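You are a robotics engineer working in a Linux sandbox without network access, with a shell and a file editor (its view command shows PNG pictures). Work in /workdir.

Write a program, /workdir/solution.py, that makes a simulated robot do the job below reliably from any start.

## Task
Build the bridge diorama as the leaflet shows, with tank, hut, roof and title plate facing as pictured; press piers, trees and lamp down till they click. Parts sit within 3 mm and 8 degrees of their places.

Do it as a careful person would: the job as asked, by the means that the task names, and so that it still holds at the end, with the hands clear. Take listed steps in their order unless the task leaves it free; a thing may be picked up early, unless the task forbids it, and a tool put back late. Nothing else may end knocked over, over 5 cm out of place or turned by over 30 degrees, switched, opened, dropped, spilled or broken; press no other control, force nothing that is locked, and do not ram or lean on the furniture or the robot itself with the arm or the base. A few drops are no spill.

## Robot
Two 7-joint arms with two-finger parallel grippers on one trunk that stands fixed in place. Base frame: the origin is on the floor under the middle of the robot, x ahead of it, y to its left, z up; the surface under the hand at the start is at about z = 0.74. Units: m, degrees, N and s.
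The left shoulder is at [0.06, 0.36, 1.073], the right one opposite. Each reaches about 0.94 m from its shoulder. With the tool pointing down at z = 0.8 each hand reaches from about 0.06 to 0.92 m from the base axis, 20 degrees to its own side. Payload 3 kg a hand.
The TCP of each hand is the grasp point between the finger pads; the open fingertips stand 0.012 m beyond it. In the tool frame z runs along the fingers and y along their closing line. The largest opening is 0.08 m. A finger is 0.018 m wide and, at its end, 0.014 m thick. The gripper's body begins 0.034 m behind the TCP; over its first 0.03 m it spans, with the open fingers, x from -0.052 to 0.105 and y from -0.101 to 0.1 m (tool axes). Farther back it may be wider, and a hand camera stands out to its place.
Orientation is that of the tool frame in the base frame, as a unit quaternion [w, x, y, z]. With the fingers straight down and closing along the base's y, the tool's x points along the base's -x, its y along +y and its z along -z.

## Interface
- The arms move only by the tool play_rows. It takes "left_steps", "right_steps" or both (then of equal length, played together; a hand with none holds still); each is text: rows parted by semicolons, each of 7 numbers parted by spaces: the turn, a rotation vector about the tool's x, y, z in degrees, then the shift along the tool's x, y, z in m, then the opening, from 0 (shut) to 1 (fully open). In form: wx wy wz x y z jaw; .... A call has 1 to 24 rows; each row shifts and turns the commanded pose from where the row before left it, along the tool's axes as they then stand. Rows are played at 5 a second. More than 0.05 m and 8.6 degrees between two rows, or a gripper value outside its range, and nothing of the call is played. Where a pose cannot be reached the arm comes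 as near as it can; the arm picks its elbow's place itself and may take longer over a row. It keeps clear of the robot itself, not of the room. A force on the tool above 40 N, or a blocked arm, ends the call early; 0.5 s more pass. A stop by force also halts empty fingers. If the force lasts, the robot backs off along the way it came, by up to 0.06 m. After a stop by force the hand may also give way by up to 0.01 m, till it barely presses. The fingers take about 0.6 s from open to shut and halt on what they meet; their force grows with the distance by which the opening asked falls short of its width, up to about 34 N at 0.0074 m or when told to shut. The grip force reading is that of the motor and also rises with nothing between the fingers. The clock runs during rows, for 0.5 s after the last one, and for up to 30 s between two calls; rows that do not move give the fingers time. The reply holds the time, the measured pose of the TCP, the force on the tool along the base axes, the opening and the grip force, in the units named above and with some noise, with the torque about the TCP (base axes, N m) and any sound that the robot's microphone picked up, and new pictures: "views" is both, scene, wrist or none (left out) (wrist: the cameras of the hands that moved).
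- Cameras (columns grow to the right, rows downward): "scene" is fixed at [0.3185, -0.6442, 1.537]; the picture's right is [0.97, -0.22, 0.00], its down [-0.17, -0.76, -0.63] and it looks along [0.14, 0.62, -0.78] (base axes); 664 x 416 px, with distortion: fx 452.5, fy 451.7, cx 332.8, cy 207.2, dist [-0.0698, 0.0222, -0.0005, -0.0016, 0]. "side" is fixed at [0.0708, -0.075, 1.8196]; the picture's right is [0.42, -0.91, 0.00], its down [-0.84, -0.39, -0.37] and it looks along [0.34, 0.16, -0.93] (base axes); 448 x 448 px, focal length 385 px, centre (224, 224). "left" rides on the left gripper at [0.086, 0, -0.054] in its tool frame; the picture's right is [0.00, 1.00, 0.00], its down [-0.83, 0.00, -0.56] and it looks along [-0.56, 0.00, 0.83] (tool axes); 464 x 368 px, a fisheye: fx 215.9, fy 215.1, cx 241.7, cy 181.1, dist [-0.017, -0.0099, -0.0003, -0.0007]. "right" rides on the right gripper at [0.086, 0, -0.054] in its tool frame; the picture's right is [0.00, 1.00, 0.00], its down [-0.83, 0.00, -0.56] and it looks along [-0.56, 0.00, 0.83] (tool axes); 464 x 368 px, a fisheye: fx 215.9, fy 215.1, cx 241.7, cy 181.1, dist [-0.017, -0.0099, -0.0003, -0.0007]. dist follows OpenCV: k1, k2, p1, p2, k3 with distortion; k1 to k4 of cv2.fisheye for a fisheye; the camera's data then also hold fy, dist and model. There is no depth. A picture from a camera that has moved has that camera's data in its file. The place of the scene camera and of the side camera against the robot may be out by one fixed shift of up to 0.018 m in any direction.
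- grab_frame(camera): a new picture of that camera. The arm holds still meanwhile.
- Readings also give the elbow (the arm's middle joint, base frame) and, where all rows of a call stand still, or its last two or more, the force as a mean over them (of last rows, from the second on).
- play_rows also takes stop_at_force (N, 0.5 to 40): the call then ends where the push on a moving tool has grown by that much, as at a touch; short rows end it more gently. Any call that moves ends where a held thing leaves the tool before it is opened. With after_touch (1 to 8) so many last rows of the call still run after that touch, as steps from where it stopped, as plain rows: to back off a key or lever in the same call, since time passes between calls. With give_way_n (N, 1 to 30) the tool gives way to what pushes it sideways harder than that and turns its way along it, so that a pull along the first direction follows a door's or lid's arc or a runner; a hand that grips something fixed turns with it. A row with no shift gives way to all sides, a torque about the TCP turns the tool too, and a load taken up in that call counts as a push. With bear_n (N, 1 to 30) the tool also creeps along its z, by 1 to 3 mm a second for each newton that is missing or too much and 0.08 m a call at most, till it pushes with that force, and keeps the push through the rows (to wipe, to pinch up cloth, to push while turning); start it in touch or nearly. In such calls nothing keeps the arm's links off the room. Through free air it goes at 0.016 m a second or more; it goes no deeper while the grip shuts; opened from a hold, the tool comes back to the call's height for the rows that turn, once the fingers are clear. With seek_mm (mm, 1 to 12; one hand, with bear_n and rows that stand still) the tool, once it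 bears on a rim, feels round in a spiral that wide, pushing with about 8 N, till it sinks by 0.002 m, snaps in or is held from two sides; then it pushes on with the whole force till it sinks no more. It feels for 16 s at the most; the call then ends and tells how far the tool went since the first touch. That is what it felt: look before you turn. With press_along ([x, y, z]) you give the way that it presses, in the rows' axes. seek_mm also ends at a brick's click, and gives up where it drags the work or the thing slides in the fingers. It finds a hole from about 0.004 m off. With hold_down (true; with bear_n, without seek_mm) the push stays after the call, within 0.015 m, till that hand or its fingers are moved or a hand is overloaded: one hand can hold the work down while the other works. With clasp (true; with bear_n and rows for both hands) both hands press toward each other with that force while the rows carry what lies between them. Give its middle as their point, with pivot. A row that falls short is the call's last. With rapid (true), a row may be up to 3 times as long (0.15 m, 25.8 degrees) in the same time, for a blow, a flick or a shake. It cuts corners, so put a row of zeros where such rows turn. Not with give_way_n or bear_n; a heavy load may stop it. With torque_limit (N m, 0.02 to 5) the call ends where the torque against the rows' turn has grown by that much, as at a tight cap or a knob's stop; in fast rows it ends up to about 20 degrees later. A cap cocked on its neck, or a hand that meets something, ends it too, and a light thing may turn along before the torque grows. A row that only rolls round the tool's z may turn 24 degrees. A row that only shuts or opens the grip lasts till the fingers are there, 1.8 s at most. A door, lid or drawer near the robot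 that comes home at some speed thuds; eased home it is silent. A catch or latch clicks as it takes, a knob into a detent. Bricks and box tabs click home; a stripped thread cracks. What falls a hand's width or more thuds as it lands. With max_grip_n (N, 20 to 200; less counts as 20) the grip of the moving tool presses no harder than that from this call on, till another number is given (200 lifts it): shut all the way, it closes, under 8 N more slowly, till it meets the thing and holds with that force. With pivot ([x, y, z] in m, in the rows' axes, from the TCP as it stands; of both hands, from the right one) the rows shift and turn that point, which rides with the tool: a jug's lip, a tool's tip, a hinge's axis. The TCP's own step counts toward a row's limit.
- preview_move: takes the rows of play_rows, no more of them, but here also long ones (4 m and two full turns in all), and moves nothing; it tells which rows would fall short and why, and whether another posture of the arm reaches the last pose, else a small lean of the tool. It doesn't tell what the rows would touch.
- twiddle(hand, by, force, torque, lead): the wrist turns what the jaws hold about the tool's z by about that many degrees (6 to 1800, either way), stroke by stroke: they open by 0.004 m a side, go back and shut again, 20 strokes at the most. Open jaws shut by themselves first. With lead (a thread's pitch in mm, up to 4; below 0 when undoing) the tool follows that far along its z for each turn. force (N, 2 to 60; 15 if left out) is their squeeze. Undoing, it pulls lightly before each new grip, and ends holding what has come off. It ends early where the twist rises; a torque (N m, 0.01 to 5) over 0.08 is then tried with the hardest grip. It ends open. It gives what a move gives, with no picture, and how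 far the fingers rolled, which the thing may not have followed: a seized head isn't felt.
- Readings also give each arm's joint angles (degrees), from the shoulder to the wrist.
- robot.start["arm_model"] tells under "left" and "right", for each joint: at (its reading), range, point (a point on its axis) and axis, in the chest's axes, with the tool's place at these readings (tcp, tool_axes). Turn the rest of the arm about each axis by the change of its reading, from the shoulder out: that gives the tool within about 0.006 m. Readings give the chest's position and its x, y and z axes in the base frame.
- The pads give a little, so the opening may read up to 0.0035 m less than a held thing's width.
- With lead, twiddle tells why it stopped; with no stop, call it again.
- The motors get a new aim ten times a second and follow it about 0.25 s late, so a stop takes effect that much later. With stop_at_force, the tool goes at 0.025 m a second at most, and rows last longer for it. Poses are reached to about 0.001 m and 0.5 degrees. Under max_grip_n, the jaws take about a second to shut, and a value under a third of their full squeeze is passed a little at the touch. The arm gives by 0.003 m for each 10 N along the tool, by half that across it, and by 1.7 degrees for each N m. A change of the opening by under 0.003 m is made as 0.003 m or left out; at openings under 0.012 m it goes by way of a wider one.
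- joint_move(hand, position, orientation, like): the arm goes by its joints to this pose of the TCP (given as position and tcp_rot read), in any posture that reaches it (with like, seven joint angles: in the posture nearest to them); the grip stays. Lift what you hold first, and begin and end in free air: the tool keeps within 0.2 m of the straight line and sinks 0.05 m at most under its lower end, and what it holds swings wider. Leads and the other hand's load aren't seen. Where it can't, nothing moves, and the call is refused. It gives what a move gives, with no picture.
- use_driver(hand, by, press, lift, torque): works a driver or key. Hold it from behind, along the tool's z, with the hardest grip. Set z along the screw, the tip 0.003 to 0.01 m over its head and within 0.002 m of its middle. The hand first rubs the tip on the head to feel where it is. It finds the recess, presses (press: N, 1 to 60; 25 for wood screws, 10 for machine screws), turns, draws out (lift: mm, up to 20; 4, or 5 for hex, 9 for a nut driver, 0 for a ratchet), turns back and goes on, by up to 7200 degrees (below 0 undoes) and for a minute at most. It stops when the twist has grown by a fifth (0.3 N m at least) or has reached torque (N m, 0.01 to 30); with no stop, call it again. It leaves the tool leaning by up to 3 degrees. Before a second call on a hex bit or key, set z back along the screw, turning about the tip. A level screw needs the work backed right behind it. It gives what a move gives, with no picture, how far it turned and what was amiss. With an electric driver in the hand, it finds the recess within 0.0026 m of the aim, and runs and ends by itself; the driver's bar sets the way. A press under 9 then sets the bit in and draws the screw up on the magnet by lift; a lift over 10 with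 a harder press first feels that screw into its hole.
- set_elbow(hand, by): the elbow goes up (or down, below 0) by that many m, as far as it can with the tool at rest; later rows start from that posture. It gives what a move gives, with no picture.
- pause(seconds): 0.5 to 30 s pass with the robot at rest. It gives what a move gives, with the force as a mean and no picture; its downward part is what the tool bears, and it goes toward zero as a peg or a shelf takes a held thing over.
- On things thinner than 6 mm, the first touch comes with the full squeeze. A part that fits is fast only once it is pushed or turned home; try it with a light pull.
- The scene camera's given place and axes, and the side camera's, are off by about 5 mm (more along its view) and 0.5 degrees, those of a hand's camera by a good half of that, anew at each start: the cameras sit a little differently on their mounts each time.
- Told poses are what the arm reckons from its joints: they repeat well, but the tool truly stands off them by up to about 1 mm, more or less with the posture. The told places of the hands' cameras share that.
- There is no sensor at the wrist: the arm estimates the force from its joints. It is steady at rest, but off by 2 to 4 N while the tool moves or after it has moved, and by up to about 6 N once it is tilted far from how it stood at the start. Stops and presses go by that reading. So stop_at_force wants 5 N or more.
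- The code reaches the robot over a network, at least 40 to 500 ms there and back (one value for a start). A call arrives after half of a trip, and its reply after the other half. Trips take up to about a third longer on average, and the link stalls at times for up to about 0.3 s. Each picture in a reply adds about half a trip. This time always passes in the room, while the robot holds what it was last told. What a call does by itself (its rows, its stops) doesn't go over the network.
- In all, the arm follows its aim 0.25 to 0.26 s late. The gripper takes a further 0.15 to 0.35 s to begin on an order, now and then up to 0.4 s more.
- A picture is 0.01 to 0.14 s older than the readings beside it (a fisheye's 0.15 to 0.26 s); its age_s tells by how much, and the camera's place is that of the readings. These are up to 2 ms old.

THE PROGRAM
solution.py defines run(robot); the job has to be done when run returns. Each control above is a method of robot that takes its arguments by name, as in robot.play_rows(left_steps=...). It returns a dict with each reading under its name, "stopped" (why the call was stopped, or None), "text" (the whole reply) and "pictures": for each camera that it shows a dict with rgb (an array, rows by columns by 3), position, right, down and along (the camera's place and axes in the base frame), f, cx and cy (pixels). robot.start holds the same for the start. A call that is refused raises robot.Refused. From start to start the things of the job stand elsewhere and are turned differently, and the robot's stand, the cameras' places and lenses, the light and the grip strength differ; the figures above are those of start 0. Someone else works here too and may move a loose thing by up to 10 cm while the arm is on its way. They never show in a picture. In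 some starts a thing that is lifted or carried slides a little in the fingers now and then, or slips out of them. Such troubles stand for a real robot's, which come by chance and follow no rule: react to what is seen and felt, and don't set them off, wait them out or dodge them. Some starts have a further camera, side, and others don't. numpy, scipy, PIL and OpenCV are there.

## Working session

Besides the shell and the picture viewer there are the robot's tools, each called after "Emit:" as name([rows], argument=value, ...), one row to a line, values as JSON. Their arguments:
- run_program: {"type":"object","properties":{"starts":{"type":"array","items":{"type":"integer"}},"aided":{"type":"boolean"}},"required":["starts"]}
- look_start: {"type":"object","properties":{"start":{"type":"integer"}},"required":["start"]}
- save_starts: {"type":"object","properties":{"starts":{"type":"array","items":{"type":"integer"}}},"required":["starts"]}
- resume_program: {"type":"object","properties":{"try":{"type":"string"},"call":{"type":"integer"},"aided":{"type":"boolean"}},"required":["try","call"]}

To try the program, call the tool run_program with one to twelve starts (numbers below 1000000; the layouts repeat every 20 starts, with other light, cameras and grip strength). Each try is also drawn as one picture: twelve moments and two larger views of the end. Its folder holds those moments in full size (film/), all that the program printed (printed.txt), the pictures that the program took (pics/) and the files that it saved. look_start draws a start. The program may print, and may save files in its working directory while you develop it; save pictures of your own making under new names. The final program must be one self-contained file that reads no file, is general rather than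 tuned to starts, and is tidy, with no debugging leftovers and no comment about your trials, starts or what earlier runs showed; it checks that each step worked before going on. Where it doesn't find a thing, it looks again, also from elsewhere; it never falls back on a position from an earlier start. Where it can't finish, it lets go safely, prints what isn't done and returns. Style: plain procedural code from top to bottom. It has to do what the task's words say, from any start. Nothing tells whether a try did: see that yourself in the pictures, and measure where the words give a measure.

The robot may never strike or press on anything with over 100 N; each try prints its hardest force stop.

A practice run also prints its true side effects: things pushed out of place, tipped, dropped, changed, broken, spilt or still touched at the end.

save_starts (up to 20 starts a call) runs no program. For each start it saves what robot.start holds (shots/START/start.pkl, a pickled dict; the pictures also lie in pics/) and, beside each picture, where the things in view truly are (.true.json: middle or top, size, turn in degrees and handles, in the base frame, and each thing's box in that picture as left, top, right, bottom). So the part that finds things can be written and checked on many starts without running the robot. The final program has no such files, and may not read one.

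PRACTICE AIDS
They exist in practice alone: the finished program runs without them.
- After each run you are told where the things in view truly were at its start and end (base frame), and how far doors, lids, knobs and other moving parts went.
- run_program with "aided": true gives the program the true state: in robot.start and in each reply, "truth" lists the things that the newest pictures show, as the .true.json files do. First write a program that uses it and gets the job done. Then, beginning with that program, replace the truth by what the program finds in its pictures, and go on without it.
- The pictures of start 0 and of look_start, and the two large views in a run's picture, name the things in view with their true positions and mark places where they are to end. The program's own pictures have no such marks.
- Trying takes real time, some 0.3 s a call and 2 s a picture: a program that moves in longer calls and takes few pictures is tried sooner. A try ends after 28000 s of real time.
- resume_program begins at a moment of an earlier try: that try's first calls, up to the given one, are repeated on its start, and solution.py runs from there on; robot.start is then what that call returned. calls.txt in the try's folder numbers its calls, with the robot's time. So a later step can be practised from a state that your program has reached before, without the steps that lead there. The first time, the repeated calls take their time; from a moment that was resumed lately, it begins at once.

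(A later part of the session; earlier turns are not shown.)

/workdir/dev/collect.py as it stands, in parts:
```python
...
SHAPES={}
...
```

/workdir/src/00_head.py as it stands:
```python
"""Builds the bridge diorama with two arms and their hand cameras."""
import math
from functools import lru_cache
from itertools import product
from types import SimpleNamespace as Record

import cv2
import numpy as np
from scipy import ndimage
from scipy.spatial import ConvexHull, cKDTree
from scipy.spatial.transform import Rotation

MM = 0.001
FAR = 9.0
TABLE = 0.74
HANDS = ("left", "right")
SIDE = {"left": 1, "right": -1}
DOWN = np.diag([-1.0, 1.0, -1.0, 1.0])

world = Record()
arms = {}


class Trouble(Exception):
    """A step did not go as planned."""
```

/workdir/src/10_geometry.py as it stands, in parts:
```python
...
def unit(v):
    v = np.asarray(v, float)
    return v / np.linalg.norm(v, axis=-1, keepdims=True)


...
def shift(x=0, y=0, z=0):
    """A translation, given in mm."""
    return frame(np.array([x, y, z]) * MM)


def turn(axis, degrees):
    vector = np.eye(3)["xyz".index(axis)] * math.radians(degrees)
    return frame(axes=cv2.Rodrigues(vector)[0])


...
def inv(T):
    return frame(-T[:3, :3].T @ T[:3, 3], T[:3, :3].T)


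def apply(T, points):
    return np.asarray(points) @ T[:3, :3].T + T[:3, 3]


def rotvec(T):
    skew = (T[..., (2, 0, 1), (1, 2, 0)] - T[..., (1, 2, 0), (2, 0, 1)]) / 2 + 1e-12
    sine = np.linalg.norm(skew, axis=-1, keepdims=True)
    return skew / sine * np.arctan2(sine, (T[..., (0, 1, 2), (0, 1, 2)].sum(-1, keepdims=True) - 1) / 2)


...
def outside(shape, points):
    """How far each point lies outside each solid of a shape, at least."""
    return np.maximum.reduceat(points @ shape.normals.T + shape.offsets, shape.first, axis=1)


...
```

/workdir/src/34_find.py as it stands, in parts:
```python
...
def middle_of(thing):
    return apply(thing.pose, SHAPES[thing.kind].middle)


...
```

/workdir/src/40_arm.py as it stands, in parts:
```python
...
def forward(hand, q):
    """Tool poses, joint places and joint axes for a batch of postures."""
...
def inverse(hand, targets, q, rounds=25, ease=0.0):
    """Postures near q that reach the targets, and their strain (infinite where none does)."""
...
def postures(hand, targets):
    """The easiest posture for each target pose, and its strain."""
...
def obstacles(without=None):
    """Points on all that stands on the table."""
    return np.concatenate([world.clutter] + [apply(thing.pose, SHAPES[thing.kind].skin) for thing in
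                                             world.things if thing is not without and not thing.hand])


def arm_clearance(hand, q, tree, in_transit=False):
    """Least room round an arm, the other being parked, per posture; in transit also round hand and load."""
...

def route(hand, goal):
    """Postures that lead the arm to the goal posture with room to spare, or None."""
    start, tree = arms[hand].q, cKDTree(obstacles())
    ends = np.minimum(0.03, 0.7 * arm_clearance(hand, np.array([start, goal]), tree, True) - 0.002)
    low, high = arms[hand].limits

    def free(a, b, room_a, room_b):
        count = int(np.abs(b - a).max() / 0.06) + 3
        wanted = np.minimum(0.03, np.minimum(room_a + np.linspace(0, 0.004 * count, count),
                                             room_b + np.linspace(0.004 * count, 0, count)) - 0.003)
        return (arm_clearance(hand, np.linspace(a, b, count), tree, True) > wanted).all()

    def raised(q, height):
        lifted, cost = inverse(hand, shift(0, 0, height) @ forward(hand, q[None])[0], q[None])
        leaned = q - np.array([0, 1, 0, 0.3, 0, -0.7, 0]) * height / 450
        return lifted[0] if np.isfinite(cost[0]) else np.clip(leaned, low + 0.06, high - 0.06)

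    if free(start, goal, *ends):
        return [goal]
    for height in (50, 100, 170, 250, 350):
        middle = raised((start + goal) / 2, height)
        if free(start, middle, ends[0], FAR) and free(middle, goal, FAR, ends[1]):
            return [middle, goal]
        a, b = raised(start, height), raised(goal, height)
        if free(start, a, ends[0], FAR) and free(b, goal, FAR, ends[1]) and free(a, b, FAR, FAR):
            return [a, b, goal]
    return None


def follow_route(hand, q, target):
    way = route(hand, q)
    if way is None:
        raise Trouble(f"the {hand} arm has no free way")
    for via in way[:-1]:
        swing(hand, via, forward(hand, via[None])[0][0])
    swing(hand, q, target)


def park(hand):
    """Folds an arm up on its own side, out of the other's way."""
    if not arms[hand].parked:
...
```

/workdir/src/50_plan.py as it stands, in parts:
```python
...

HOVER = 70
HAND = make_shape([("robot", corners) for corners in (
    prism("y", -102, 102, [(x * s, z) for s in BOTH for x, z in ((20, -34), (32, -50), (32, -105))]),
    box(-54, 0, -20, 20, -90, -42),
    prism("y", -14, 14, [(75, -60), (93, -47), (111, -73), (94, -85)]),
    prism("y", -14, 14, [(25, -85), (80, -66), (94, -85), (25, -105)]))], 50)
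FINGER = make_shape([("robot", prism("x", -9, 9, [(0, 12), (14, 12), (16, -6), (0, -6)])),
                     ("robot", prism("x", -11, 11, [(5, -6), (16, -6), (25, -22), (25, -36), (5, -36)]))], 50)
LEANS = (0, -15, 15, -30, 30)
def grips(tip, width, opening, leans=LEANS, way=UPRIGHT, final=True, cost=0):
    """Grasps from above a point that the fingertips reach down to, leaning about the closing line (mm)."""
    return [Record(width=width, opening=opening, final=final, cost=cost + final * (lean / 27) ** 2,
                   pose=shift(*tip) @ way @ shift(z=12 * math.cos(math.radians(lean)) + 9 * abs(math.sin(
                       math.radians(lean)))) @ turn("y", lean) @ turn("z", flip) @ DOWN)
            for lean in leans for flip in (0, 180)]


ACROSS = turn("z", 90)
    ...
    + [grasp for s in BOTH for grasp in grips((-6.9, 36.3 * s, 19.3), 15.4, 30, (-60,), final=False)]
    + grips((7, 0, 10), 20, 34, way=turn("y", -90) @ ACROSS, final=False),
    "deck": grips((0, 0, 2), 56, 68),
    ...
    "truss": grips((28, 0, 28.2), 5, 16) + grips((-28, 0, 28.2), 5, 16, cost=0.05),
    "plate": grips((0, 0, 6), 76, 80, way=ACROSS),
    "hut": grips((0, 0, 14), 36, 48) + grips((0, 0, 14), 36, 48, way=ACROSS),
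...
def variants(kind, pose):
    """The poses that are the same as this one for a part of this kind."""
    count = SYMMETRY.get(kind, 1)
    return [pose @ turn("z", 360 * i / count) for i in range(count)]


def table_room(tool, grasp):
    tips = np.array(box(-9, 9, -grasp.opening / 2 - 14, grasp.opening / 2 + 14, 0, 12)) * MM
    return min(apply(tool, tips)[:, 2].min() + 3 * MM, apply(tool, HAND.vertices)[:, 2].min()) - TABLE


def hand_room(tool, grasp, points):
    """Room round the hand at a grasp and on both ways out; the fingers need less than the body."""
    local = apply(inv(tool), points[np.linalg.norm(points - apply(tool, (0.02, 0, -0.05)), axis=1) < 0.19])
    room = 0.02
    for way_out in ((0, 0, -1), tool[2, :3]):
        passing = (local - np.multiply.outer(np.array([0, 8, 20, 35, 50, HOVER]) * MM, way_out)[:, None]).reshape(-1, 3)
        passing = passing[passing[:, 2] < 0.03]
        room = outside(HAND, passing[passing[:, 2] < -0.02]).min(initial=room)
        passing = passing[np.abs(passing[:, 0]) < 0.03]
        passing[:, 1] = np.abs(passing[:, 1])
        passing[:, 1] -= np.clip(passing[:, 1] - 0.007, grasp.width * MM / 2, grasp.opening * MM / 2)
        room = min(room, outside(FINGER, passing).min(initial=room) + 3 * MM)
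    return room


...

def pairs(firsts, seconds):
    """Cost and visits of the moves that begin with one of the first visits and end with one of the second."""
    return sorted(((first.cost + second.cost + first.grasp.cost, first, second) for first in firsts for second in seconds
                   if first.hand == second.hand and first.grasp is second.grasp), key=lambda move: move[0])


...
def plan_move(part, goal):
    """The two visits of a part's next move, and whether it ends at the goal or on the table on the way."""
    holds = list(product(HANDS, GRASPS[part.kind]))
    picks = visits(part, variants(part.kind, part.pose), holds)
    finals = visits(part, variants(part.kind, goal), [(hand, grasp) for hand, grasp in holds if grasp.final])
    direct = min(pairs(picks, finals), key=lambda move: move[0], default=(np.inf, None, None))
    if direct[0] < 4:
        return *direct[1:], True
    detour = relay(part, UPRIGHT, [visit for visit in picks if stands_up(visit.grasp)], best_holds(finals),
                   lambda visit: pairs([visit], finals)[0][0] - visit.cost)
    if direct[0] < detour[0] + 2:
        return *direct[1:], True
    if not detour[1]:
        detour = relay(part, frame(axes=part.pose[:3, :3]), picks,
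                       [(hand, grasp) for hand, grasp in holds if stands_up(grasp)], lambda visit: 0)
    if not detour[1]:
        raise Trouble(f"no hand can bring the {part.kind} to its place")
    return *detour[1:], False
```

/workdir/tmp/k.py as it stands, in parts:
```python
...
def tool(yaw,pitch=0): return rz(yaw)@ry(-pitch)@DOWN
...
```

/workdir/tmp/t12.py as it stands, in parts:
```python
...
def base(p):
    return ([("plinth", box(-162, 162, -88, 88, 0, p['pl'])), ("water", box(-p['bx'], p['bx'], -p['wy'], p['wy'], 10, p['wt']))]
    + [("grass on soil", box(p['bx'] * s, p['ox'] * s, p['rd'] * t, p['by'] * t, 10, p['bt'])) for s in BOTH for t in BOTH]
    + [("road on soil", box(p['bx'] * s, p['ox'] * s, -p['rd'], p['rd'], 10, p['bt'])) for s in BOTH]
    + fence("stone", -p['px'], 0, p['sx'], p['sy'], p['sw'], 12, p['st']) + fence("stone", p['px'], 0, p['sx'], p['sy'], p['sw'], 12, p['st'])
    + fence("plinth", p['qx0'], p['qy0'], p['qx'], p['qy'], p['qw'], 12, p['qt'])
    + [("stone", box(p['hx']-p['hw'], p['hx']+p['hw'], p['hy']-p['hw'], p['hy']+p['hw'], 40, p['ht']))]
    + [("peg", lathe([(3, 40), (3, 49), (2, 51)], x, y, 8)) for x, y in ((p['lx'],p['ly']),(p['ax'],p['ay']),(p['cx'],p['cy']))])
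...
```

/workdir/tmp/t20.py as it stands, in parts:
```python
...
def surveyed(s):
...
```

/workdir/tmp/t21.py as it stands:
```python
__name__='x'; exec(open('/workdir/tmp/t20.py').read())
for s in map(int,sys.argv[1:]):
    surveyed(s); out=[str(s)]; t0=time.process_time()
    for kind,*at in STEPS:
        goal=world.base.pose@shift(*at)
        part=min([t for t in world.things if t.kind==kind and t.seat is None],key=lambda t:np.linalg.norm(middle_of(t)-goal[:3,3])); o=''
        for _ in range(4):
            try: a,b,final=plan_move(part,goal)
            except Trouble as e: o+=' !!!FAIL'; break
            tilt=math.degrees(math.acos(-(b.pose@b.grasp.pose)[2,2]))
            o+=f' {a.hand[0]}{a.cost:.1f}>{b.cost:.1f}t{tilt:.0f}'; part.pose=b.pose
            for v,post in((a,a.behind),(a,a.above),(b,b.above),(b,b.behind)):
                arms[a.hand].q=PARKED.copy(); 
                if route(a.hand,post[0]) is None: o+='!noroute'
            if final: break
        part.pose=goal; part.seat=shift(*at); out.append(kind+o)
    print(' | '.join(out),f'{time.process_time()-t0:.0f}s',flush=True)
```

```bash
cd /workdir; python3 - <<'EOF'
p='src/50_plan.py'; s=open(p).read()
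a=s.index('def hand_room('); b=s.index('def pairs(')
s=s[:a]+'''def hand_room(tool, grasp, points, offsets):
    """Room round the hand at a grasp, shifted by each of the offsets; the fingers need less than the body."""
    local = apply(inv(tool), points[np.linalg.norm(points - apply(tool, (0.02, 0, -0.05)), axis=1) < 0.2])
    local = (local - (offsets @ tool[:3, :3])[:, None]).reshape(-1, 3)
    body = outside(HAND, local[local[:, 2] < -0.02]).min(initial=0.02)
    local = local[(local[:, 2] < 0.03) & (np.abs(local[:, 0]) < 0.03)]
    local[:, 1] = np.abs(local[:, 1])
    local[:, 1] -= np.clip(local[:, 1] - 0.007, grasp.width * MM / 2, grasp.opening * MM / 2)
    return min(body, outside(FINGER, local).min(initial=0.02) + 3 * MM)


def visits(part, poses, holds, swerve=0):
    """The ways to bring a hand with a grasp to a part in one of these poses, best first.

    The empty hand comes and goes along its fingers, the laden hand upright. With a swerve (mm) the outer
    part of both ways bends away from the shoulder."""
    points = obstacles(part)
    tree, found = cKDTree(points), []
    for hand in HANDS:
        tries = [(pose, grasp) for holder, grasp in holds if holder == hand for pose in poses
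                 if table_room(pose @ grasp.pose, grasp) > 4 * MM]
        if not tries:
            continue
        tools = np.array([pose @ grasp.pose for pose, grasp in tries])
        outward = unit((tools[:, :3, 3] - arms[hand].points[0]) * (1, 1, 0))
        bend = outward[:, None] * (np.maximum(0, WAY - STRAIGHT) * swerve / (HOVER - STRAIGHT))[:, None]
        behind, above = (bend - tools[:, None, :3, 2] * WAY[:, None]) * MM, (bend + np.outer(WAY, (0, 0, 1))) * MM
        q, cost = postures(hand, tools)
        arm_room, hovers = arm_clearance(hand, q, tree), []
        for offsets in (behind, above):
            hover = tools.copy()
            hover[:, :3, 3] += offsets[:, -1]
            q_hover, cost_hover = inverse(hand, hover, q, 14, 0.03)
            cost, arm_room = np.maximum(cost, cost_hover), np.minimum(arm_room, arm_clearance(hand, q_hover, tree))
            hovers.append(list(zip(q_hover, hover)))
        for i in np.flatnonzero(np.isfinite(cost) & (arm_room > 0.01)):
            pose, grasp = tries[i]
            room = hand_room(tools[i], grasp, points, np.r_[behind[i], above[i]])
            if swerve:
                carried = apply(pose, SHAPES[part.kind].skin[::3]) + above[i, WAY > STRAIGHT, None]
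                room = min(room, tree.query(carried, distance_upper_bound=0.02)[0].min())
            if room > 4 * MM:
                crowding = 2 * max(0, 1 - room / 0.01) + max(0, 1 - arm_room[i] / 0.04)
                found.append(Record(hand=hand, grasp=grasp, pose=pose, behind=hovers[0][i], above=hovers[1][i],
                                    cost=cost[i] + crowding + swerve / 50))
    return sorted(found, key=lambda visit: visit.cost + visit.grasp.cost)


'''+s[b:]
s=s.replace('''HOVER = 70
''','''HOVER, STRAIGHT = 70, 30
WAY = np.array([0, 8, 18, STRAIGHT, 40, 55, HOVER])
''')
s=s.replace('''    picks = visits(part, variants(part.kind, part.pose), holds)
''','''    poses = variants(part.kind, part.pose)
    picks = visits(part, poses, holds) or visits(part, poses, holds, swerve=50)
''')
s=s.replace('''    "plate": grips((0, 0, 6), 76, 80, way=ACROSS),''','''    "plate": grips((0, 0, 6), 76, 80, way=ACROSS) + grips((0, 0, 2), 14, 26, final=False),''')
s=s.replace('''    + grips((7, 0, 10), 20, 34, way=turn("y", -90) @ ACROSS, final=False),''','''    + grips((7, 0, 10), 20, 34, LEANS + (-42, 42), turn("y", -90) @ ACROSS, final=False),''')
open(p,'w').write(s)
p='src/40_arm.py'; s=open(p).read()
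s=s.replace('''            return [a, b, goal]
    return None
''','''            return [a, b, goal]
    a, b = raised(start, 50), raised(goal, 50)
    for middle in raised((start + goal) / 2, 150) + np.random.default_rng(0).normal(0, 0.4, (40, 7)):
        middle = np.clip(middle, low + 0.1, high - 0.1)
        first = [[middle]] * free(start, middle, ends[0], FAR) or [[a, middle]] * (
            free(start, a, ends[0], FAR) and free(a, middle, FAR, FAR))
        second = first and ([[goal]] * free(middle, goal, FAR, ends[1]) or [[b, goal]] * (
            free(middle, b, FAR, FAR) and free(b, goal, FAR, ends[1])))
        if second:
            return first[0] + second[0]
    return None
''')
open(p,'w').write(s)
EOF
python3 - <<'EOF'
p='/workdir/src/40_arm.py'; s=open(p).read()
a=s.index('def route('); b=s.index('def follow_route(')
s=s[:a]+'''def route(hand, goal):
    """Postures that lead the arm to the goal posture with room to spare, or None."""
    start, tree = arms[hand].q, cKDTree(obstacles())
    low, high = arms[hand].limits

    def raised(q, height):
        lifted, cost = inverse(hand, shift(0, 0, height) @ forward(hand, q[None])[0], q[None])
        leaned = q - np.array([0, 1, 0, 0.3, 0, -0.7, 0]) * height / 450
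        return lifted[0] if np.isfinite(cost[0]) else np.clip(leaned, low + 0.06, high - 0.06)

    def free(i, j):
        count = int(np.abs(stops[j] - stops[i]).max() / 0.06) + 3
        growth = np.linspace(0, 0.004 * count, count)
        wanted = np.minimum(0.03, np.minimum(room[i] + growth, room[j] + growth[::-1])) - 0.003
        return (arm_clearance(hand, np.linspace(stops[i], stops[j], count), tree, True) > wanted).all()

    stops = np.array([start, goal])
    room = np.minimum(0.03, arm_clearance(hand, stops, tree, True))
    room -= 0.3 * np.abs(room) + 0.002
    if free(0, 1):
        return [goal]
    stops = np.array([start, goal] + [raised(q, height) for height in (50, 110, 200, 320)
                                      for q in (start, goal, (start + goal) / 2)])
    stops = np.r_[stops, np.clip(stops[8:] + np.random.default_rng(0).normal(0, 0.4, (6, 6, 7)),
                                 low + 0.1, high - 0.1).reshape(-1, 7)]
    room = np.r_[room, [0.03] * (len(stops) - 2)]
    legs = 0.6 + np.linalg.norm((stops[:, None] - stops) * (1, 1, 1, 1, 0.6, 0.6, 0.3), axis=2)
    cramped = 2 + np.flatnonzero(arm_clearance(hand, stops[2:], tree, True) < 0.03)
    legs[cramped] = legs[:, cramped] = legs[0, 1] = legs[1, 0] = np.inf
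    proven = set()
    while True:
        lengths, toward_goal = dijkstra(legs, indices=1, return_predecessors=True)
        if np.isinf(lengths[0]):
            return None
        way = [0]
        while way[-1] != 1:
            way.append(toward_goal[way[-1]])
        for i, j in zip(way, way[1:]):
            if (i, j) not in proven and not free(i, j):
                legs[i, j] = legs[j, i] = np.inf
                break
            proven.add((i, j))
        else:
            return list(stops[way[1:]])


'''+s[b:]
open(p,'w').write(s)
p='/workdir/src/00_head.py'; s=open(p).read()
s=s.replace("from scipy.spatial import Conv","from scipy.sparse.csgraph import dijkstra\nfrom scipy.spatial import Conv").replace("from functools import lru_cache\n","")
open(p,'w').write(s)
EOF
export OMP_NUM_THREADS=1 OPENBLAS_NUM_THREADS=1; time (timeout 570 python3 tmp/t21.py 3 4 5 6 7 8 9 12 > tmp/a.txt 2>&1 & timeout 570 python3 tmp/t21.py 10 13 16 14 15 17 18 19 > tmp/b.txt 2>&1; wait); cat tmp/a.txt tmp/b.txt
```

```text
3 | pier l2.2>0.7t60 l0.1>0.9t0 | pier l1.5>0.2t42 l1.1>1.3t60 l0.1>1.0t0 | deck r0.5>0.2t0 | tank r0.0>0.9t0 | truss l0.3>1.3t0 | truss l0.0>1.3t0 | plate l0.3>1.2t0 | hut l0.4>0.2t0 | roof r0.4>0.9t0 | lamp l0.4>0.0t3 l0.1>0.7t60 l0.0>0.2t0 | tree l0.4>0.0t2 l0.0>0.7t60 l0.0>0.3t15 | tree l0.9>0.0t2 l0.0>0.7t60 l0.0>0.1t0 33s
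4 | pier l0.1>0.1t0 r0.9>0.6t60 l0.2>0.9t0 | pier r1.6>1.6t60 l0.2>0.9t0 | deck l0.0>0.1t0 | tank r0.0>0.9t0 | truss l0.0>1.2t0 | truss l0.1>0.0t15 l0.0>0.8t15 | plate l0.3>1.0t0 | hut r0.1>0.3t15 | roof r0.1>1.1t0 | lamp l0.8>0.3t47 l0.2>0.0t0 | tree r0.9>0.1t60 r0.1>0.1t0 | tree r0.1>0.1t60 r0.1>0.1t0 41s
5 | pier l0.6>0.2t30 l0.2>0.3t60 l0.1>0.9t0 | pier l1.2>0.1t60 l0.1>0.9t0 | deck l0.0>0.1t0 | tank r0.0>0.9t0 | truss l0.1>0.9t15 | truss l0.1>0.9t15 | plate l0.2>1.0t0 | hut !!!FAIL | roof !!!FAIL | lamp r0.1>0.1t3 r0.1>0.2t60 r0.1>0.1t0 | tree r0.8>0.1t60 l0.3>0.0t0 | tree r1.9>0.1t50 l0.3>0.0t0 34s
6 | pier l8.0>0.5t60 l0.1>0.9t0 | pier l0.9>0.3t30 l0.3>0.2t60 l0.2>1.4t0 | deck l0.1>0.3t0 | tank r0.0>1.0t0 | truss l0.2>1.6t15 | truss l0.0>1.3t0 | plate l0.3>1.0t0 | hut r0.0>0.4t0 | roof r0.4>1.2t0 | lamp r3.7>0.2t60 r0.1>0.3t0 | tree !!!FAIL | tree r1.5>0.1t50 r0.1>0.2t0 27s
7 | pier l0.3>0.9t60 l0.3>0.9t0 | pier l0.4>0.1t30 l0.5>0.7t60 l0.1>0.9t0 | deck l0.6>0.2t15 | tank r0.0>1.0t0 | truss l0.0>1.2t0 | truss l0.0>1.3t0 | plate l0.3>1.1t0 | hut r0.5>0.1t0 | roof l0.4>0.9t0 | lamp r0.1>0.1t47 r0.1>0.2t0 | tree !!!FAIL | tree r1.0>0.1t60 l0.3>0.0t0 27s
8 | pier l0.1>0.7t60 l0.0>0.9t0 | pier l1.4>0.7t60 l0.0>1.0t0 | deck l0.0>0.1t0 | tank r0.0>0.9t0 | truss l0.1>1.3t0 | truss l0.0>1.3t0 | plate r0.0>1.1t0 | hut r0.2>0.1t0 | roof r0.1>0.9t15 | lamp r0.5>0.6t60 r0.2>0.1t0 | tree r0.8>0.3t50 l0.2>0.1t0 | tree r0.4>0.5t60 l0.2>0.1t0 36s
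9 | pier l0.0>0.4t30 r0.5>0.8t60 r0.1>0.9t0 | pier r0.4>0.8t60 r0.1>1.0t0 | deck l0.1>0.1t0 | tank r0.0>0.9t0 | truss l0.0>1.3t0 | truss l0.1>0.8t15 | plate r0.0>1.1t0 | hut r0.1>0.3t0 | roof l0.2>0.8t0 | lamp !!!FAIL | tree r0.5>0.5t60 r0.1>0.1t0 | tree r0.2>0.7t50 r0.1>0.1t0 33s
12 | pier r2.0>0.1t60 l0.3>0.9t0 | pier l6.9>0.6t60 l0.1>0.8t0 | deck l0.3>0.1t0 | tank !!!FAIL | truss l0.0>1.2t0 | truss l0.0>1.2t0 | plate l0.4>1.0t0 | hut r0.0>0.4t0 | roof l0.5>0.9t0 | lamp l0.8>0.7t60 l0.0>0.0t0 | tree r0.1>0.1t2 r0.1>0.1t50 r0.1>0.1t0 | tree r0.7>0.2t60 r0.1>0.2t0 31s
10 | pier r0.5>0.4t0 l1.5>0.8t60 l0.1>0.9t0 | pier l0.6>0.3t60 l0.5>1.0t0 | deck r1.2>0.2t0 | tank l1.0>1.2t15 | truss l0.0>1.3t0 | truss l0.0>1.3t0 | plate l0.3>0.0t0 l0.0>1.1t0 | hut r0.3>0.1t0 | roof l0.7>1.0t0 | lamp r0.0>0.2t60 r0.1>0.1t15 | tree r1.3>0.2t2 r0.1>0.1t50 r0.2>0.3t0 | tree r0.6>0.1t60 l0.4>0.0t0 45s
13 | pier l2.3>2.0t42 l0.4>0.2t60 l0.2>0.8t0 | pier l0.6>0.4t30 l0.5>0.2t60 l0.2>0.9t0 | deck l0.3>0.1t0 | tank r0.1>1.0t0 | truss l0.0>1.2t0 | truss l0.2>1.0t15 | plate r0.3>1.3t0 | hut r0.4>0.2t0 | roof l0.3>0.9t0 | lamp l0.5>0.3t47 r0.1>0.3t0 | tree r0.2>0.2t50 l0.2>0.0t15 | tree r0.1>0.1t2 r0.1>0.1t50 l0.2>0.0t0 38s
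16 | pier r0.9>0.8t0 r0.7>0.7t60 l0.4>0.9t0 | pier l1.4>0.5t60 l0.4>0.9t0 | deck l1.1>0.1t0 | tank r0.3>1.0t0 | truss l0.0>1.3t0 | truss l0.0>1.3t0 | plate l0.5>0.3t15 l0.4>1.3t0 | hut r0.0>0.1t0 | roof r0.0>0.9t0 | lamp r0.2>0.1t47 r0.1>0.2t0 | tree !!!FAIL | tree r0.1>0.1t50 l0.3>0.0t0 32s
14 | pier r2.1>1.9t60 r0.3>1.0t0 | pier l0.4>0.2t30 l0.2>0.5t60 l0.0>1.0t0 | deck l0.2>0.1t0 | tank r0.6>1.0t15 | truss l0.0>1.3t0 | truss l0.0>1.3t0 | plate l0.4>1.1t0 | hut r0.3>0.1t0 | roof r0.3>0.9t0 | lamp r1.3>0.2t47 l0.3>0.2t0 | tree l0.6>0.0t2 l0.0>0.3t60 l0.0>0.1t0 | tree r0.5>0.5t50 l0.3>0.1t0 41s
15 | pier l0.1>0.1t0 l0.1>0.2t60 l0.1>0.9t0 | pier l0.0>0.6t15 l0.1>0.2t60 l0.1>0.9t0 | deck l0.0>0.1t0 | tank r0.0>0.9t0 | truss l0.0>1.3t0 | truss l0.1>0.9t15 | plate l0.2>1.1t0 | hut r0.4>0.1t0 | roof !!!FAIL | lamp r0.1>0.0t3 r0.1>0.1t47 r0.1>0.2t0 | tree r0.6>0.1t50 r0.0>0.3t0 | tree r0.7>0.1t60 l0.3>0.0t0 38s
17 | pier r1.1>0.3t15 r0.1>0.1t60 l0.4>0.9t0 | pier l1.8>0.3t60 l0.1>0.9t0 | deck l0.0>0.0t0 | tank r0.1>1.0t0 | truss l0.0>1.2t0 | truss l0.2>0.8t15 | plate r0.0>1.3t0 | hut r0.1>0.2t0 | roof l0.3>0.9t0 | lamp r0.3>0.2t3 l0.3>0.3t47 l0.3>0.1t0 | tree !!!FAIL | tree r0.2>0.2t60 l0.2>0.0t0 31s
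18 | pier l4.4>0.9t60 l0.1>0.9t0 | pier l0.4>0.9t60 l0.1>0.9t0 | deck l0.1>0.2t15 | tank r0.1>0.9t0 | truss l0.0>1.3t0 | truss l0.0>1.3t0 | plate l0.7>1.0t0 | hut r0.1>0.1t0 | roof l0.2>0.9t0 | lamp r0.4>0.3t47 r0.2>0.1t0 | tree r0.3>0.2t50 l0.2>0.0t0 | tree r0.4>0.1t50 l0.3>0.0t0 32s
19 | pier l0.0>0.0t0 l0.1>0.1t60 l0.0>0.9t0 | pier l0.5>0.1t60 l0.1>0.9t0 | deck l0.0>0.1t0 | tank r0.0>0.9t0 | truss l0.1>0.9t15 | truss l0.1>0.9t15 | plate l0.1>1.0t0 | hut l0.1>0.2t0 | roof !!!FAIL | lamp r0.2>0.4t47 l0.1>0.1t0 | tree r1.0>0.5t60 l0.2>0.0t0 | tree r0.1>0.3t2 l0.3>0.5t60 l0.1>0.1t0 44s
real	5m9.663s
user	9m23.233s
sys	0m7.713s
```

```bash
cd /workdir; cat > tmp/t22.py <<'EOF'
__name__='x'; exec(open('/workdir/tmp/t20.py').read())
for arg in sys.argv[1:]:
  s,kind=arg.split(':'); surveyed(int(s))
  for k,*at in STEPS:
    goal=world.base.pose@shift(*at)
    part=min([t for t in world.things if t.kind==k and t.seat is None],key=lambda t:np.linalg.norm(middle_of(t)-goal[:3,3]))
    if k==kind: break
    part.pose=goal; part.seat=shift(*at)
  holds=list(product(HANDS,GRASPS[kind])); P=visits(part,variants(kind,part.pose),holds); F=visits(part,variants(kind,goal),[h for h in holds if h[1].final])
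  print(arg,middle_of(part),'goal',goal[:3,3],'picks',len(P),'finals',len(F))
  for name,pose in(('pick',part.pose),('goal',goal)):
    if len(P if name=='pick' else F): continue
    pts=obstacles(part); tree=cKDTree(pts)
    for gi,g in enumerate(GRASPS[kind]):
        for vi,V in enumerate(variants(kind,pose)[:2]):
            T=V@g.pose
            if table_room(T,g)<.004: continue
            o=f'  {name} g{gi} v{vi} z{T[:3,2]} x{T[:3,0]} room {hand_room(T,g,pts,np.outer(WAY,-T[:3,2])*MM)*1000:.1f} {hand_room(T,g,pts,np.outer(WAY,(0,0,1))*MM)*1000:.1f}'
            for h in HANDS:
                q,c=postures(h,[T]); qb,cb=inverse(h,(T@shift(z=-HOVER))[None],q,14,.03); qa,ca=inverse(h,(shift(z=HOVER)@T)[None],q,14,.03)
                if np.isfinite(c[0]): o+=f' | {h[0]} {c[0]:.1f} {cb[0]:.1f} {ca[0]:.1f} arm {arm_clearance(h,q,tree)[0]*1000:.0f}'
            if '|' in o: print(o)
EOF
export OMP_NUM_THREADS=1 OPENBLAS_NUM_THREADS=1; python3 tmp/t22.py 5:hut 5:roof 6:tree 7:tree 9:lamp 12:tank 16:tree 15:roof 17:tree 19:roof
```

```text
5:hut [ 0.91 -0.14  0.76] goal [ 0.67 -0.02  0.78] picks 0 finals 31
5:roof [ 0.66 -0.12  0.75] goal [ 0.67 -0.02  0.81] picks 0 finals 32
  pick g0 v0 z[-0.  0. -1.] x[0.94 0.35 0.  ] room -19.2 -19.2 | l 0.3 0.2 0.2 arm 53 | r 0.1 0.1 0.1 arm 53
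  pick g0 v1 z[-0.  0. -1.] x[-0.94 -0.35 -0.  ] room -19.2 -19.2 | l 0.3 0.2 0.2 arm 53 | r 0.1 0.1 0.1 arm 53
  pick g1 v0 z[-0.  0. -1.] x[-0.94 -0.35 -0.  ] room -19.2 -19.2 | l 0.3 0.2 0.2 arm 53 | r 0.1 0.1 0.1 arm 53
  pick g1 v1 z[-0.  0. -1.] x[0.94 0.35 0.  ] room -19.2 -19.2 | l 0.3 0.2 0.2 arm 53 | r 0.1 0.1 0.1 arm 53
  pick g2 v0 z[-0.24 -0.09 -0.97] x[ 0.91  0.33 -0.26] room -25.2 -25.2 | l 0.4 inf 0.3 arm 43 | r 0.1 0.1 0.1 arm 43
  pick g2 v1 z[ 0.24  0.09 -0.97] x[-0.91 -0.33 -0.26] room -4.7 -4.7 | l 0.3 0.3 0.3 arm 62 | r 0.1 0.1 0.1 arm 62
  pick g3 v0 z[-0.24 -0.09 -0.97] x[-0.91 -0.33  0.26] room -25.2 -25.2 | l 0.4 inf 0.3 arm 43 | r 0.1 0.1 0.1 arm 43
  pick g3 v1 z[ 0.24  0.09 -0.97] x[0.91 0.33 0.26] room -4.7 -4.7 | l 0.3 0.3 0.3 arm 62 | r 0.1 0.1 0.1 arm 62
  pick g4 v0 z[ 0.24  0.09 -0.97] x[0.91 0.33 0.26] room -4.7 -4.7 | l 0.3 0.3 0.3 arm 62 | r 0.1 0.1 0.1 arm 62
  pick g4 v1 z[-0.24 -0.09 -0.97] x[-0.91 -0.33  0.26] room -25.2 -25.2 | l 0.4 inf 0.3 arm 43 | r 0.1 0.1 0.1 arm 43
  pick g5 v0 z[ 0.24  0.09 -0.97] x[-0.91 -0.33 -0.26] room -4.7 -4.7 | l 0.3 0.3 0.3 arm 62 | r 0.1 0.1 0.1 arm 62
  pick g5 v1 z[-0.24 -0.09 -0.97] x[ 0.91  0.33 -0.26] room -25.2 -25.2 | l 0.4 inf 0.3 arm 43 | r 0.1 0.1 0.1 arm 43
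  pick g6 v0 z[-0.47 -0.17 -0.87] x[ 0.81  0.3  -0.5 ] room -30.4 -30.4 | r 0.2 0.2 0.1 arm 36
  pick g6 v1 z[ 0.47  0.17 -0.87] x[-0.81 -0.3  -0.5 ] room -2.8 -2.8 | l 0.5 0.5 0.5 arm 63 | r 0.2 0.1 0.1 arm 69
  pick g7 v0 z[-0.47 -0.17 -0.87] x[-0.81 -0.3   0.5 ] room -30.4 -30.4 | r 0.2 0.2 0.1 arm 36
  pick g7 v1 z[ 0.47  0.17 -0.87] x[0.81 0.3  0.5 ] room -2.8 -2.8 | l 0.5 0.5 0.5 arm 63 | r 0.4 0.3 0.2 arm 69
  pick g8 v0 z[ 0.47  0.17 -0.87] x[0.81 0.3  0.5 ] room -2.8 -2.8 | l 0.5 0.5 0.5 arm 63 | r 0.4 0.3 0.2 arm 69
  pick g8 v1 z[-0.47 -0.17 -0.87] x[-0.81 -0.3   0.5 ] room -30.4 -30.4 | r 0.2 0.2 0.1 arm 36
  pick g9 v0 z[ 0.47  0.17 -0.87] x[-0.81 -0.3  -0.5 ] room -2.8 -2.8 | l 0.5 0.5 0.5 arm 63 | r 0.2 0.1 0.1 arm 69
  pick g9 v1 z[-0.47 -0.17 -0.87] x[ 0.81  0.3  -0.5 ] room -30.4 -30.4 | r 0.2 0.2 0.1 arm 36
6:tree [ 0.57 -0.1   0.75] goal [0.43 0.04 0.78] picks 0 finals 222
  pick g10 v0 z[ 0.01 -0.62 -0.79] x[ 0.01 -0.79  0.62] room -14.4 -14.4 | l 0.7 0.7 0.7 arm 40 | r 0.4 0.3 0.3 arm 54
  pick g12 v0 z[ 0.01 -0.47 -0.88] x[ 0.02 -0.88  0.47] room -12.7 -12.7 | l 0.4 0.4 0.4 arm 57 | r 0.3 0.3 0.3 arm 61
  pick g13 v0 z[ 0.01 -0.47 -0.88] x[-0.02  0.88 -0.47] room -12.7 -12.7 | l 0.4 0.4 0.3 arm 57
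  pick g14 v0 z[-0.    0.03 -1.  ] x[ 0.02 -1.   -0.03] room -9.4 -9.4 | r 0.1 0.1 0.1 arm 68
  pick g15 v0 z[-0.    0.03 -1.  ] x[-0.02  1.    0.03] room -9.4 -9.4 | l 0.2 0.2 0.2 arm 68 | r 0.4 0.5 0.5 arm 68
7:tree [ 0.61 -0.06  0.75] goal [0.41 0.22 0.78] picks 0 finals 200
  pick g10 v0 z[ 0.19 -0.59 -0.79] x[ 0.24 -0.75  0.62] room -31.9 -31.9 | l 0.7 0.8 0.7 arm 3 | r 0.5 0.4 0.4 arm 3
  pick g12 v0 z[ 0.14 -0.45 -0.88] x[ 0.27 -0.84  0.47] room -20.5 -20.4 | l 0.5 0.5 0.6 arm 16 | r 0.4 0.3 0.3 arm 16
  pick g13 v0 z[ 0.14 -0.45 -0.88] x[-0.27  0.84 -0.47] room -20.5 -20.4 | l 0.3 0.3 0.3 arm 15
  pick g14 v0 z[-0.01  0.03 -1.  ] x[ 0.3  -0.95 -0.03] room -3.5 -3.5 | l 1.3 1.2 1.3 arm 49 | r 0.1 0.1 0.1 arm 49
  pick g15 v0 z[-0.01  0.03 -1.  ] x[-0.3   0.95  0.03] room -3.5 -3.5 | l 0.2 0.2 0.2 arm 49 | r 0.1 0.1 0.1 arm 49
9:lamp [ 0.68 -0.19  0.75] goal [0.64 0.15 0.78] picks 0 finals 176
  pick g10 v0 z[-0.11 -0.71 -0.7 ] x[-0.1  -0.69  0.72] room -14.4 -14.4 | l 0.6 0.5 0.5 arm -13 | r 0.4 0.4 0.3 arm 17
  pick g12 v0 z[-0.08 -0.53 -0.84] x[-0.13 -0.83  0.54] room -10.7 -10.7 | l 0.4 0.3 0.4 arm 16 | r 0.3 0.3 0.2 arm 36
  pick g13 v0 z[-0.08 -0.53 -0.84] x[ 0.13  0.83 -0.54] room -10.7 -10.7 | l 0.4 0.3 0.3 arm 15
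  pick g14 v0 z[-0.01 -0.05 -1.  ] x[-0.15 -0.99  0.05] room -6.2 -6.2 | r 0.1 0.1 0.1 arm 69
  pick g15 v0 z[-0.01 -0.05 -1.  ] x[ 0.15  0.99 -0.05] room -6.2 -6.2 | r 0.8 0.7 0.7 arm 69
12:tank [ 0.79 -0.3   0.76] goal [0.5  0.14 0.78] picks 0 finals 15
  pick g0 v0 z[ 0.  0. -1.] x[0.43 0.9  0.  ] room -12.4 -12.4 | r 1.5 1.3 1.3 arm 16
  pick g1 v0 z[ 0.  0. -1.] x[-0.43 -0.9  -0.  ] room -12.4 -12.4 | r 0.1 0.1 0.1 arm 16
  pick g3 v0 z[-0.11 -0.23 -0.97] x[-0.42 -0.87  0.26] room -20.1 -12.4 | r 0.2 0.1 0.1 arm -13
  pick g4 v0 z[ 0.11  0.23 -0.97] x[0.42 0.87 0.26] room -12.4 -12.4 | r 0.3 0.2 0.3 arm 38
  pick g5 v0 z[ 0.11  0.23 -0.97] x[-0.42 -0.87 -0.26] room -12.4 -12.4 | r 0.1 0.1 0.1 arm 38
  pick g7 v0 z[-0.22 -0.45 -0.87] x[-0.38 -0.78  0.5 ] room -31.0 -25.5 | r 0.5 inf 0.2 arm -47
  pick g8 v0 z[ 0.22  0.45 -0.87] x[0.38 0.78 0.5 ] room -8.0 -8.0 | r 0.3 0.3 0.3 arm 51
  pick g9 v0 z[ 0.22  0.45 -0.87] x[-0.38 -0.78 -0.5 ] room -8.0 -8.0 | r 0.3 0.3 0.3 arm 51
16:tree [0.55 0.05 0.75] goal [0.35 0.21 0.78] picks 0 finals 176
  pick g10 v0 z[-0.37 -0.49 -0.79] x[-0.48 -0.63  0.62] room -13.0 -13.0 | l 0.3 0.3 0.3 arm 20 | r 0.3 inf 0.3 arm 20
  pick g12 v0 z[-0.28 -0.37 -0.88] x[-0.53 -0.7   0.47] room -8.7 -8.7 | l 0.3 0.2 0.2 arm 37 | r 0.3 0.3 0.2 arm 37
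  pick g13 v0 z[-0.28 -0.37 -0.88] x[ 0.53  0.7  -0.47] room -8.7 -8.7 | l 0.3 0.2 0.2 arm 37 | r 0.3 0.3 0.2 arm 37
  pick g14 v0 z[ 0.02  0.03 -1.  ] x[-0.6  -0.8  -0.03] room -7.3 -7.3 | l 0.1 0.1 0.1 arm 51 | r 0.2 0.2 0.2 arm 51
  pick g15 v0 z[ 0.02  0.03 -1.  ] x[0.6  0.8  0.03] room 2.6 2.6 | l 0.1 0.1 0.1 arm 51 | r 0.2 0.2 0.2 arm 51
15:roof [ 0.63 -0.04  0.75] goal [ 0.51 -0.05  0.81] picks 0 finals 40
  pick g0 v0 z[ 0. -0. -1.] x[-0.16  0.99 -0.  ] room 1.2 1.2 | l 0.2 0.2 0.2 arm 73 | r 0.4 0.4 0.4 arm 73
  pick g0 v1 z[ 0. -0. -1.] x[ 0.16 -0.99  0.  ] room 1.2 1.2 | r 0.1 0.1 0.1 arm 73
  pick g1 v0 z[ 0. -0. -1.] x[ 0.16 -0.99  0.  ] room 1.2 1.2 | r 0.1 0.1 0.1 arm 73
  pick g1 v1 z[ 0. -0. -1.] x[-0.16  0.99 -0.  ] room 1.2 1.2 | l 0.2 0.2 0.2 arm 73 | r 0.4 0.4 0.4 arm 73
  pick g2 v0 z[ 0.04 -0.26 -0.97] x[-0.16  0.95 -0.26] room 1.2 1.2 | l 0.2 0.1 0.1 arm 65
  pick g2 v1 z[-0.04  0.26 -0.97] x[ 0.16 -0.95 -0.26] room 2.7 2.7 | r 0.2 0.1 0.1 arm 70
  pick g3 v0 z[ 0.04 -0.26 -0.97] x[ 0.16 -0.95  0.26] room 1.2 1.2 | l 1.1 0.9 1.2 arm 63 | r 0.2 0.2 0.2 arm 70
  pick g3 v1 z[-0.04  0.26 -0.97] x[-0.16  0.95  0.26] room 2.7 2.7 | l 0.2 0.2 0.2 arm 70 | r 0.2 0.1 0.1 arm 70
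  pick g4 v0 z[-0.04  0.26 -0.97] x[-0.16  0.95  0.26] room 2.7 2.7 | l 0.2 0.2 0.2 arm 70 | r 0.2 0.1 0.1 arm 70
  pick g4 v1 z[ 0.04 -0.26 -0.97] x[ 0.16 -0.95  0.26] room 1.2 1.2 | l 1.1 0.9 1.2 arm 63 | r 0.2 0.2 0.2 arm 70
  pick g5 v0 z[-0.04  0.26 -0.97] x[ 0.16 -0.95 -0.26] room 2.7 2.7 | r 0.2 0.1 0.1 arm 70
  pick g5 v1 z[ 0.04 -0.26 -0.97] x[-0.16  0.95 -0.26] room 1.2 1.2 | l 0.2 0.1 0.1 arm 65
  pick g6 v0 z[ 0.08 -0.49 -0.87] x[-0.14  0.85 -0.5 ] room -2.7 -2.7 | l 0.4 0.4 0.4 arm 23
  pick g6 v1 z[-0.08  0.49 -0.87] x[ 0.14 -0.85 -0.5 ] room -0.8 -0.8 | r 0.4 0.3 0.3 arm 54
  pick g7 v0 z[ 0.08 -0.49 -0.87] x[ 0.14 -0.85  0.5 ] room -2.7 -2.7 | l 0.4 0.4 0.4 arm 28 | r 0.3 0.3 0.3 arm 70
  pick g7 v1 z[-0.08  0.49 -0.87] x[-0.14  0.85  0.5 ] room 2.1 2.1 | l 0.3 0.4 0.3 arm 54 | r 0.4 0.3 0.3 arm 54
  pick g8 v0 z[-0.08  0.49 -0.87] x[-0.14  0.85  0.5 ] room 2.1 2.1 | l 0.3 0.4 0.3 arm 54 | r 0.4 0.3 0.3 arm 54
  pick g8 v1 z[ 0.08 -0.49 -0.87] x[ 0.14 -0.85  0.5 ] room -2.7 -2.7 | l 0.4 0.4 0.4 arm 28 | r 0.3 0.3 0.3 arm 70
  pick g9 v0 z[-0.08  0.49 -0.87] x[ 0.14 -0.85 -0.5 ] room -0.8 -0.8 | r 0.4 0.3 0.3 arm 54
  pick g9 v1 z[ 0.08 -0.49 -0.87] x[-0.14  0.85 -0.5 ] room -2.7 -2.7 | l 0.4 0.4 0.4 arm 23
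17:tree [0.63 0.03 0.75] goal [0.38 0.29 0.78] picks 0 finals 166
  pick g10 v0 z[ 0.12 -0.6  -0.79] x[ 0.15 -0.77  0.62] room -22.7 -22.7 | l 0.9 0.9 0.8 arm 30 | r 0.5 0.5 0.4 arm 34
  pick g12 v0 z[ 0.09 -0.46 -0.88] x[ 0.17 -0.87  0.47] room -21.1 -21.1 | l 0.4 0.4 0.4 arm 37 | r 0.4 0.4 0.3 arm 41
  pick g13 v0 z[ 0.09 -0.46 -0.88] x[-0.17  0.87 -0.47] room -21.1 -21.1 | l 0.4 0.5 0.4 arm 34
  pick g14 v0 z[-0.01  0.03 -1.  ] x[ 0.19 -0.98 -0.03] room 2.5 2.5 | r 0.2 0.1 0.1 arm 61
  pick g15 v0 z[-0.01  0.03 -1.  ] x[-0.19  0.98  0.03] room 2.5 2.5 | l 0.1 0.1 0.1 arm 60 | r 0.7 0.6 0.6 arm 60
19:roof [ 0.86 -0.35  0.75] goal [ 0.7  -0.03  0.81] picks 0 finals 28
```

```bash
cd /workdir; cat > tmp/t23.py <<'EOF'
__name__='x'; exec(open('/workdir/tmp/t20.py').read())
from scipy.optimize import least_squares
for arg in ('5:hut','19:roof'):
  s,kind=arg.split(':'); surveyed(int(s)); part=[t for t in world.things if t.kind==kind][0]
  print(arg,part.pose[:3,0],arms['right'].points, np.degrees(arms['right'].zero))
  for gi,g in enumerate(GRASPS[kind]):
    T=part.pose@g.pose; lo,hi=arms['right'].limits
    def f(q):
        F=forward('right',q[None])[0][0]; return np.r_[F[:3,3]-T[:3,3],.3*rotvec(inv(F)@T)]
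    r=min((least_squares(f,np.array([0,.8,0,1,a,1,b]),bounds=(lo+.06,hi-.06)) for a in(-1,1) for b in(-2,1)),key=lambda r:r.cost)
    q,c=postures('right',[T]); print(gi,T[:3,2],'ls err %.1f'%(np.linalg.norm(r.fun)*1000),np.degrees(r.x).round(),'| mine %.1f'%(np.linalg.norm(f(q[0]))*1000),np.degrees(q[0]).round(),table_room(T,g).round(4))
EOF
export OMP_NUM_THREADS=1 OPENBLAS_NUM_THREADS=1; python3 tmp/t23.py
```

```text
5:hut [-0.08  1.    0.  ] [[ 0.06 -0.36  1.07]
 [ 0.06 -0.36  1.07]
 [-0.01 -0.37  1.38]
 [ 0.06 -0.35  1.4 ]
 [ 0.4  -0.26  1.21]
 [ 0.4  -0.26  1.21]
 [ 0.48 -0.24  1.1 ]] [  8.   -13.56   7.62 144.15   2.39  49.28  13.92]
0 [-0.  0. -1.] ls err 69.3 [ 15.  84.  -0.  27.   0.  63. -80.] | mine 81.3 [ 14.  75.   1.  42.  -2.  62. -79.] 0.017
1 [-0.  0. -1.] ls err 69.4 [ 15.  84.  -0.  27.   0.  63. 100.] | mine 77.6 [ 15.  79.  -1.  35.   1.  65. 100.] 0.017
2 [-0.02  0.26 -0.97] ls err 63.9 [  8.  85.  15.  27.   0.  62. -85.] | mine 75.8 [  5.  73.  14.  49.   1.  52. -86.] 0.017
3 [-0.02  0.26 -0.97] ls err 64.0 [ 8. 85. 15. 27.  0. 61. 95.] | mine 73.6 [ 8. 78. 10. 37.  4. 62. 94.] 0.017
4 [ 0.02 -0.26 -0.97] ls err 77.8 [ 21.  84. -15.  27.   0.  66. -75.] | mine 88.5 [ 21.  78.  -8.  36.  -5.  68. -74.] 0.017
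5 [ 0.02 -0.26 -0.97] ls err 77.8 [ 21.  84. -15.  27.   0.  66. 105.] | mine 91.8 [ 22.  75. -11.  41.  -2.  65. 105.] 0.017
6 [-0.04  0.5  -0.87] ls err 62.6 [  2.  87.  30.  27.   0.  61. -91.] | mine 75.4 [  6.  93.  22.  13.   6.  72. -91.] 0.017
7 [-0.04  0.5  -0.87] ls err 62.7 [ 2. 87. 30. 27.  0. 61. 89.] | mine 75.5 [ 1. 78. 20. 41.  9. 60. 86.] 0.017
8 [ 0.04 -0.5  -0.87] ls err 89.5 [ 28.  86. -29.  27.   0.  69. -72.] | mine 103.0 [ 27.  80. -18.  34.  -8.  73. -70.] 0.017
9 [ 0.04 -0.5  -0.87] ls err 89.5 [ 28.  86. -29.  27.   0.  69. 108.] | mine 107.8 [ 23.  93. -21.   9.  -4.  83. 108.] 0.017
10 [-0.  0. -1.] ls err 69.3 [  15.   84.   -0.   27.    0.   63. -170.] | mine 82.1 [  14.   92.    2.   10.   -2.   76. -170.] 0.017
11 [-0.  0. -1.] ls err 69.4 [15. 84. -0. 27.  0. 63. 10.] | mine 77.6 [14. 79.  1. 34. -1. 65. 10.] 0.017
12 [-0.26 -0.02 -0.97] ls err 110.4 [  13.   82.    2.   27.    0.   74. -171.] | mine 128.9 [  14.   91.    4.    9.   -2.   90. -170.] 0.017
13 [-0.26 -0.02 -0.97] ls err 110.5 [13. 82.  2. 27.  0. 74.  9.] | mine 125.6 [13. 76.  2. 35. -0. 80. 10.] 0.017
14 [ 0.26  0.02 -0.97] ls err 32.5 [  16.   86.   -3.   27.    0.   50. -169.] | mine 40.6 [  15.   94.   -1.   11.   -2.   59. -168.] 0.017
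15 [ 0.26  0.02 -0.97] ls err 32.6 [16. 86. -3. 27.  0. 50. 11.] | mine 36.4 [16. 81. -2. 34. -1. 49. 12.] 0.017
16 [-0.5  -0.04 -0.87] ls err 154.6 [  12.   81.    5.   27.    0.   85. -170.] | mine 179.1 [  13.   90.    6.    9.   -2.  104. -170.] 0.017
17 [-0.5  -0.04 -0.87] ls err 154.7 [12. 81.  5. 27.  0. 85. 10.] | mine 178.2 [12. 75.  4. 37.  0. 93.  9.] 0.017
18 [ 0.5   0.04 -0.87] ls err 4.3 [  17.   89.   -7.   27.    0.   35. -166.] | mine 4.6 [  16.   91.   -4.   24.   -3.   36. -165.] 0.017
19 [ 0.5   0.04 -0.87] ls err 4.4 [17. 89. -7. 27.  0. 35. 14.] | mine 4.7 [16. 91. -4. 23. -3. 36. 15.] 0.017
19:roof [-1.    0.04 -0.  ] [[ 0.06 -0.36  1.07]
 [ 0.06 -0.36  1.07]
 [ 0.02 -0.37  1.39]
 [ 0.09 -0.34  1.4 ]
 [ 0.42 -0.19  1.25]
 [ 0.42 -0.19  1.25]
 [ 0.5  -0.16  1.14]] [ 18.83  -8.08   5.76 132.5    0.97  55.58  23.98]
0 [ 0. -0. -1.] ls err 2.5 [ 1. 84. -0. 27.  0. 69. 93.] | mine 2.5 [ 1. 84. -0. 27.  0. 69. 93.] 0.007
1 [ 0. -0. -1.] ls err 2.4 [  1.  84.  -0.  27.   0.  69. -87.] | mine 2.4 [  1.  84.   0.  27.  -0.  69. -87.] 0.007
2 [-0.01 -0.26 -0.97] ls err 6.7 [  8.  85. -15.  27.   0.  70.  99.] | mine 7.9 [  6.  88. -11.  21.  -4.  73.  99.] 0.007
3 [-0.01 -0.26 -0.97] ls err 6.5 [  8.  85. -15.  27.   0.  70. -81.] | mine 7.8 [  6.  88.  -8.  21.  -7.  73. -80.] 0.007
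4 [ 0.01  0.26 -0.97] ls err 2.1 [-7. 85. 15. 27.  0. 69. 87.] | mine 2.2 [-4. 85.  7. 27.  9. 69. 86.] 0.007
5 [ 0.01  0.26 -0.97] ls err 2.0 [ -7.  85.  15.  27.   0.  69. -93.] | mine 2.1 [ -4.  85.   7.  27.   9.  69. -95.] 0.007
6 [-0.02 -0.5  -0.87] ls err 14.9 [ 15.  87. -29.  27.   0.  73. 104.] | mine 18.8 [ 12.  89. -20.  20.  -9.  77. 105.] 0.007
7 [-0.02 -0.5  -0.87] ls err 14.8 [ 15.  87. -29.  27.   0.  73. -76.] | mine 19.8 [ 13.  80. -16.  37. -14.  70. -73.] 0.007
8 [ 0.02  0.5  -0.87] ls err 6.2 [-14.  88.  29.  27.   0.  70.  81.] | mine 7.4 [-11.  83.  16.  32.  15.  68.  78.] 0.007
9 [ 0.02  0.5  -0.87] ls err 6.1 [-14.  88.  29.  27.   0.  70. -99.] | mine 7.3 [ -11.   83.   16.   32.   15.   68. -102.] 0.007
```

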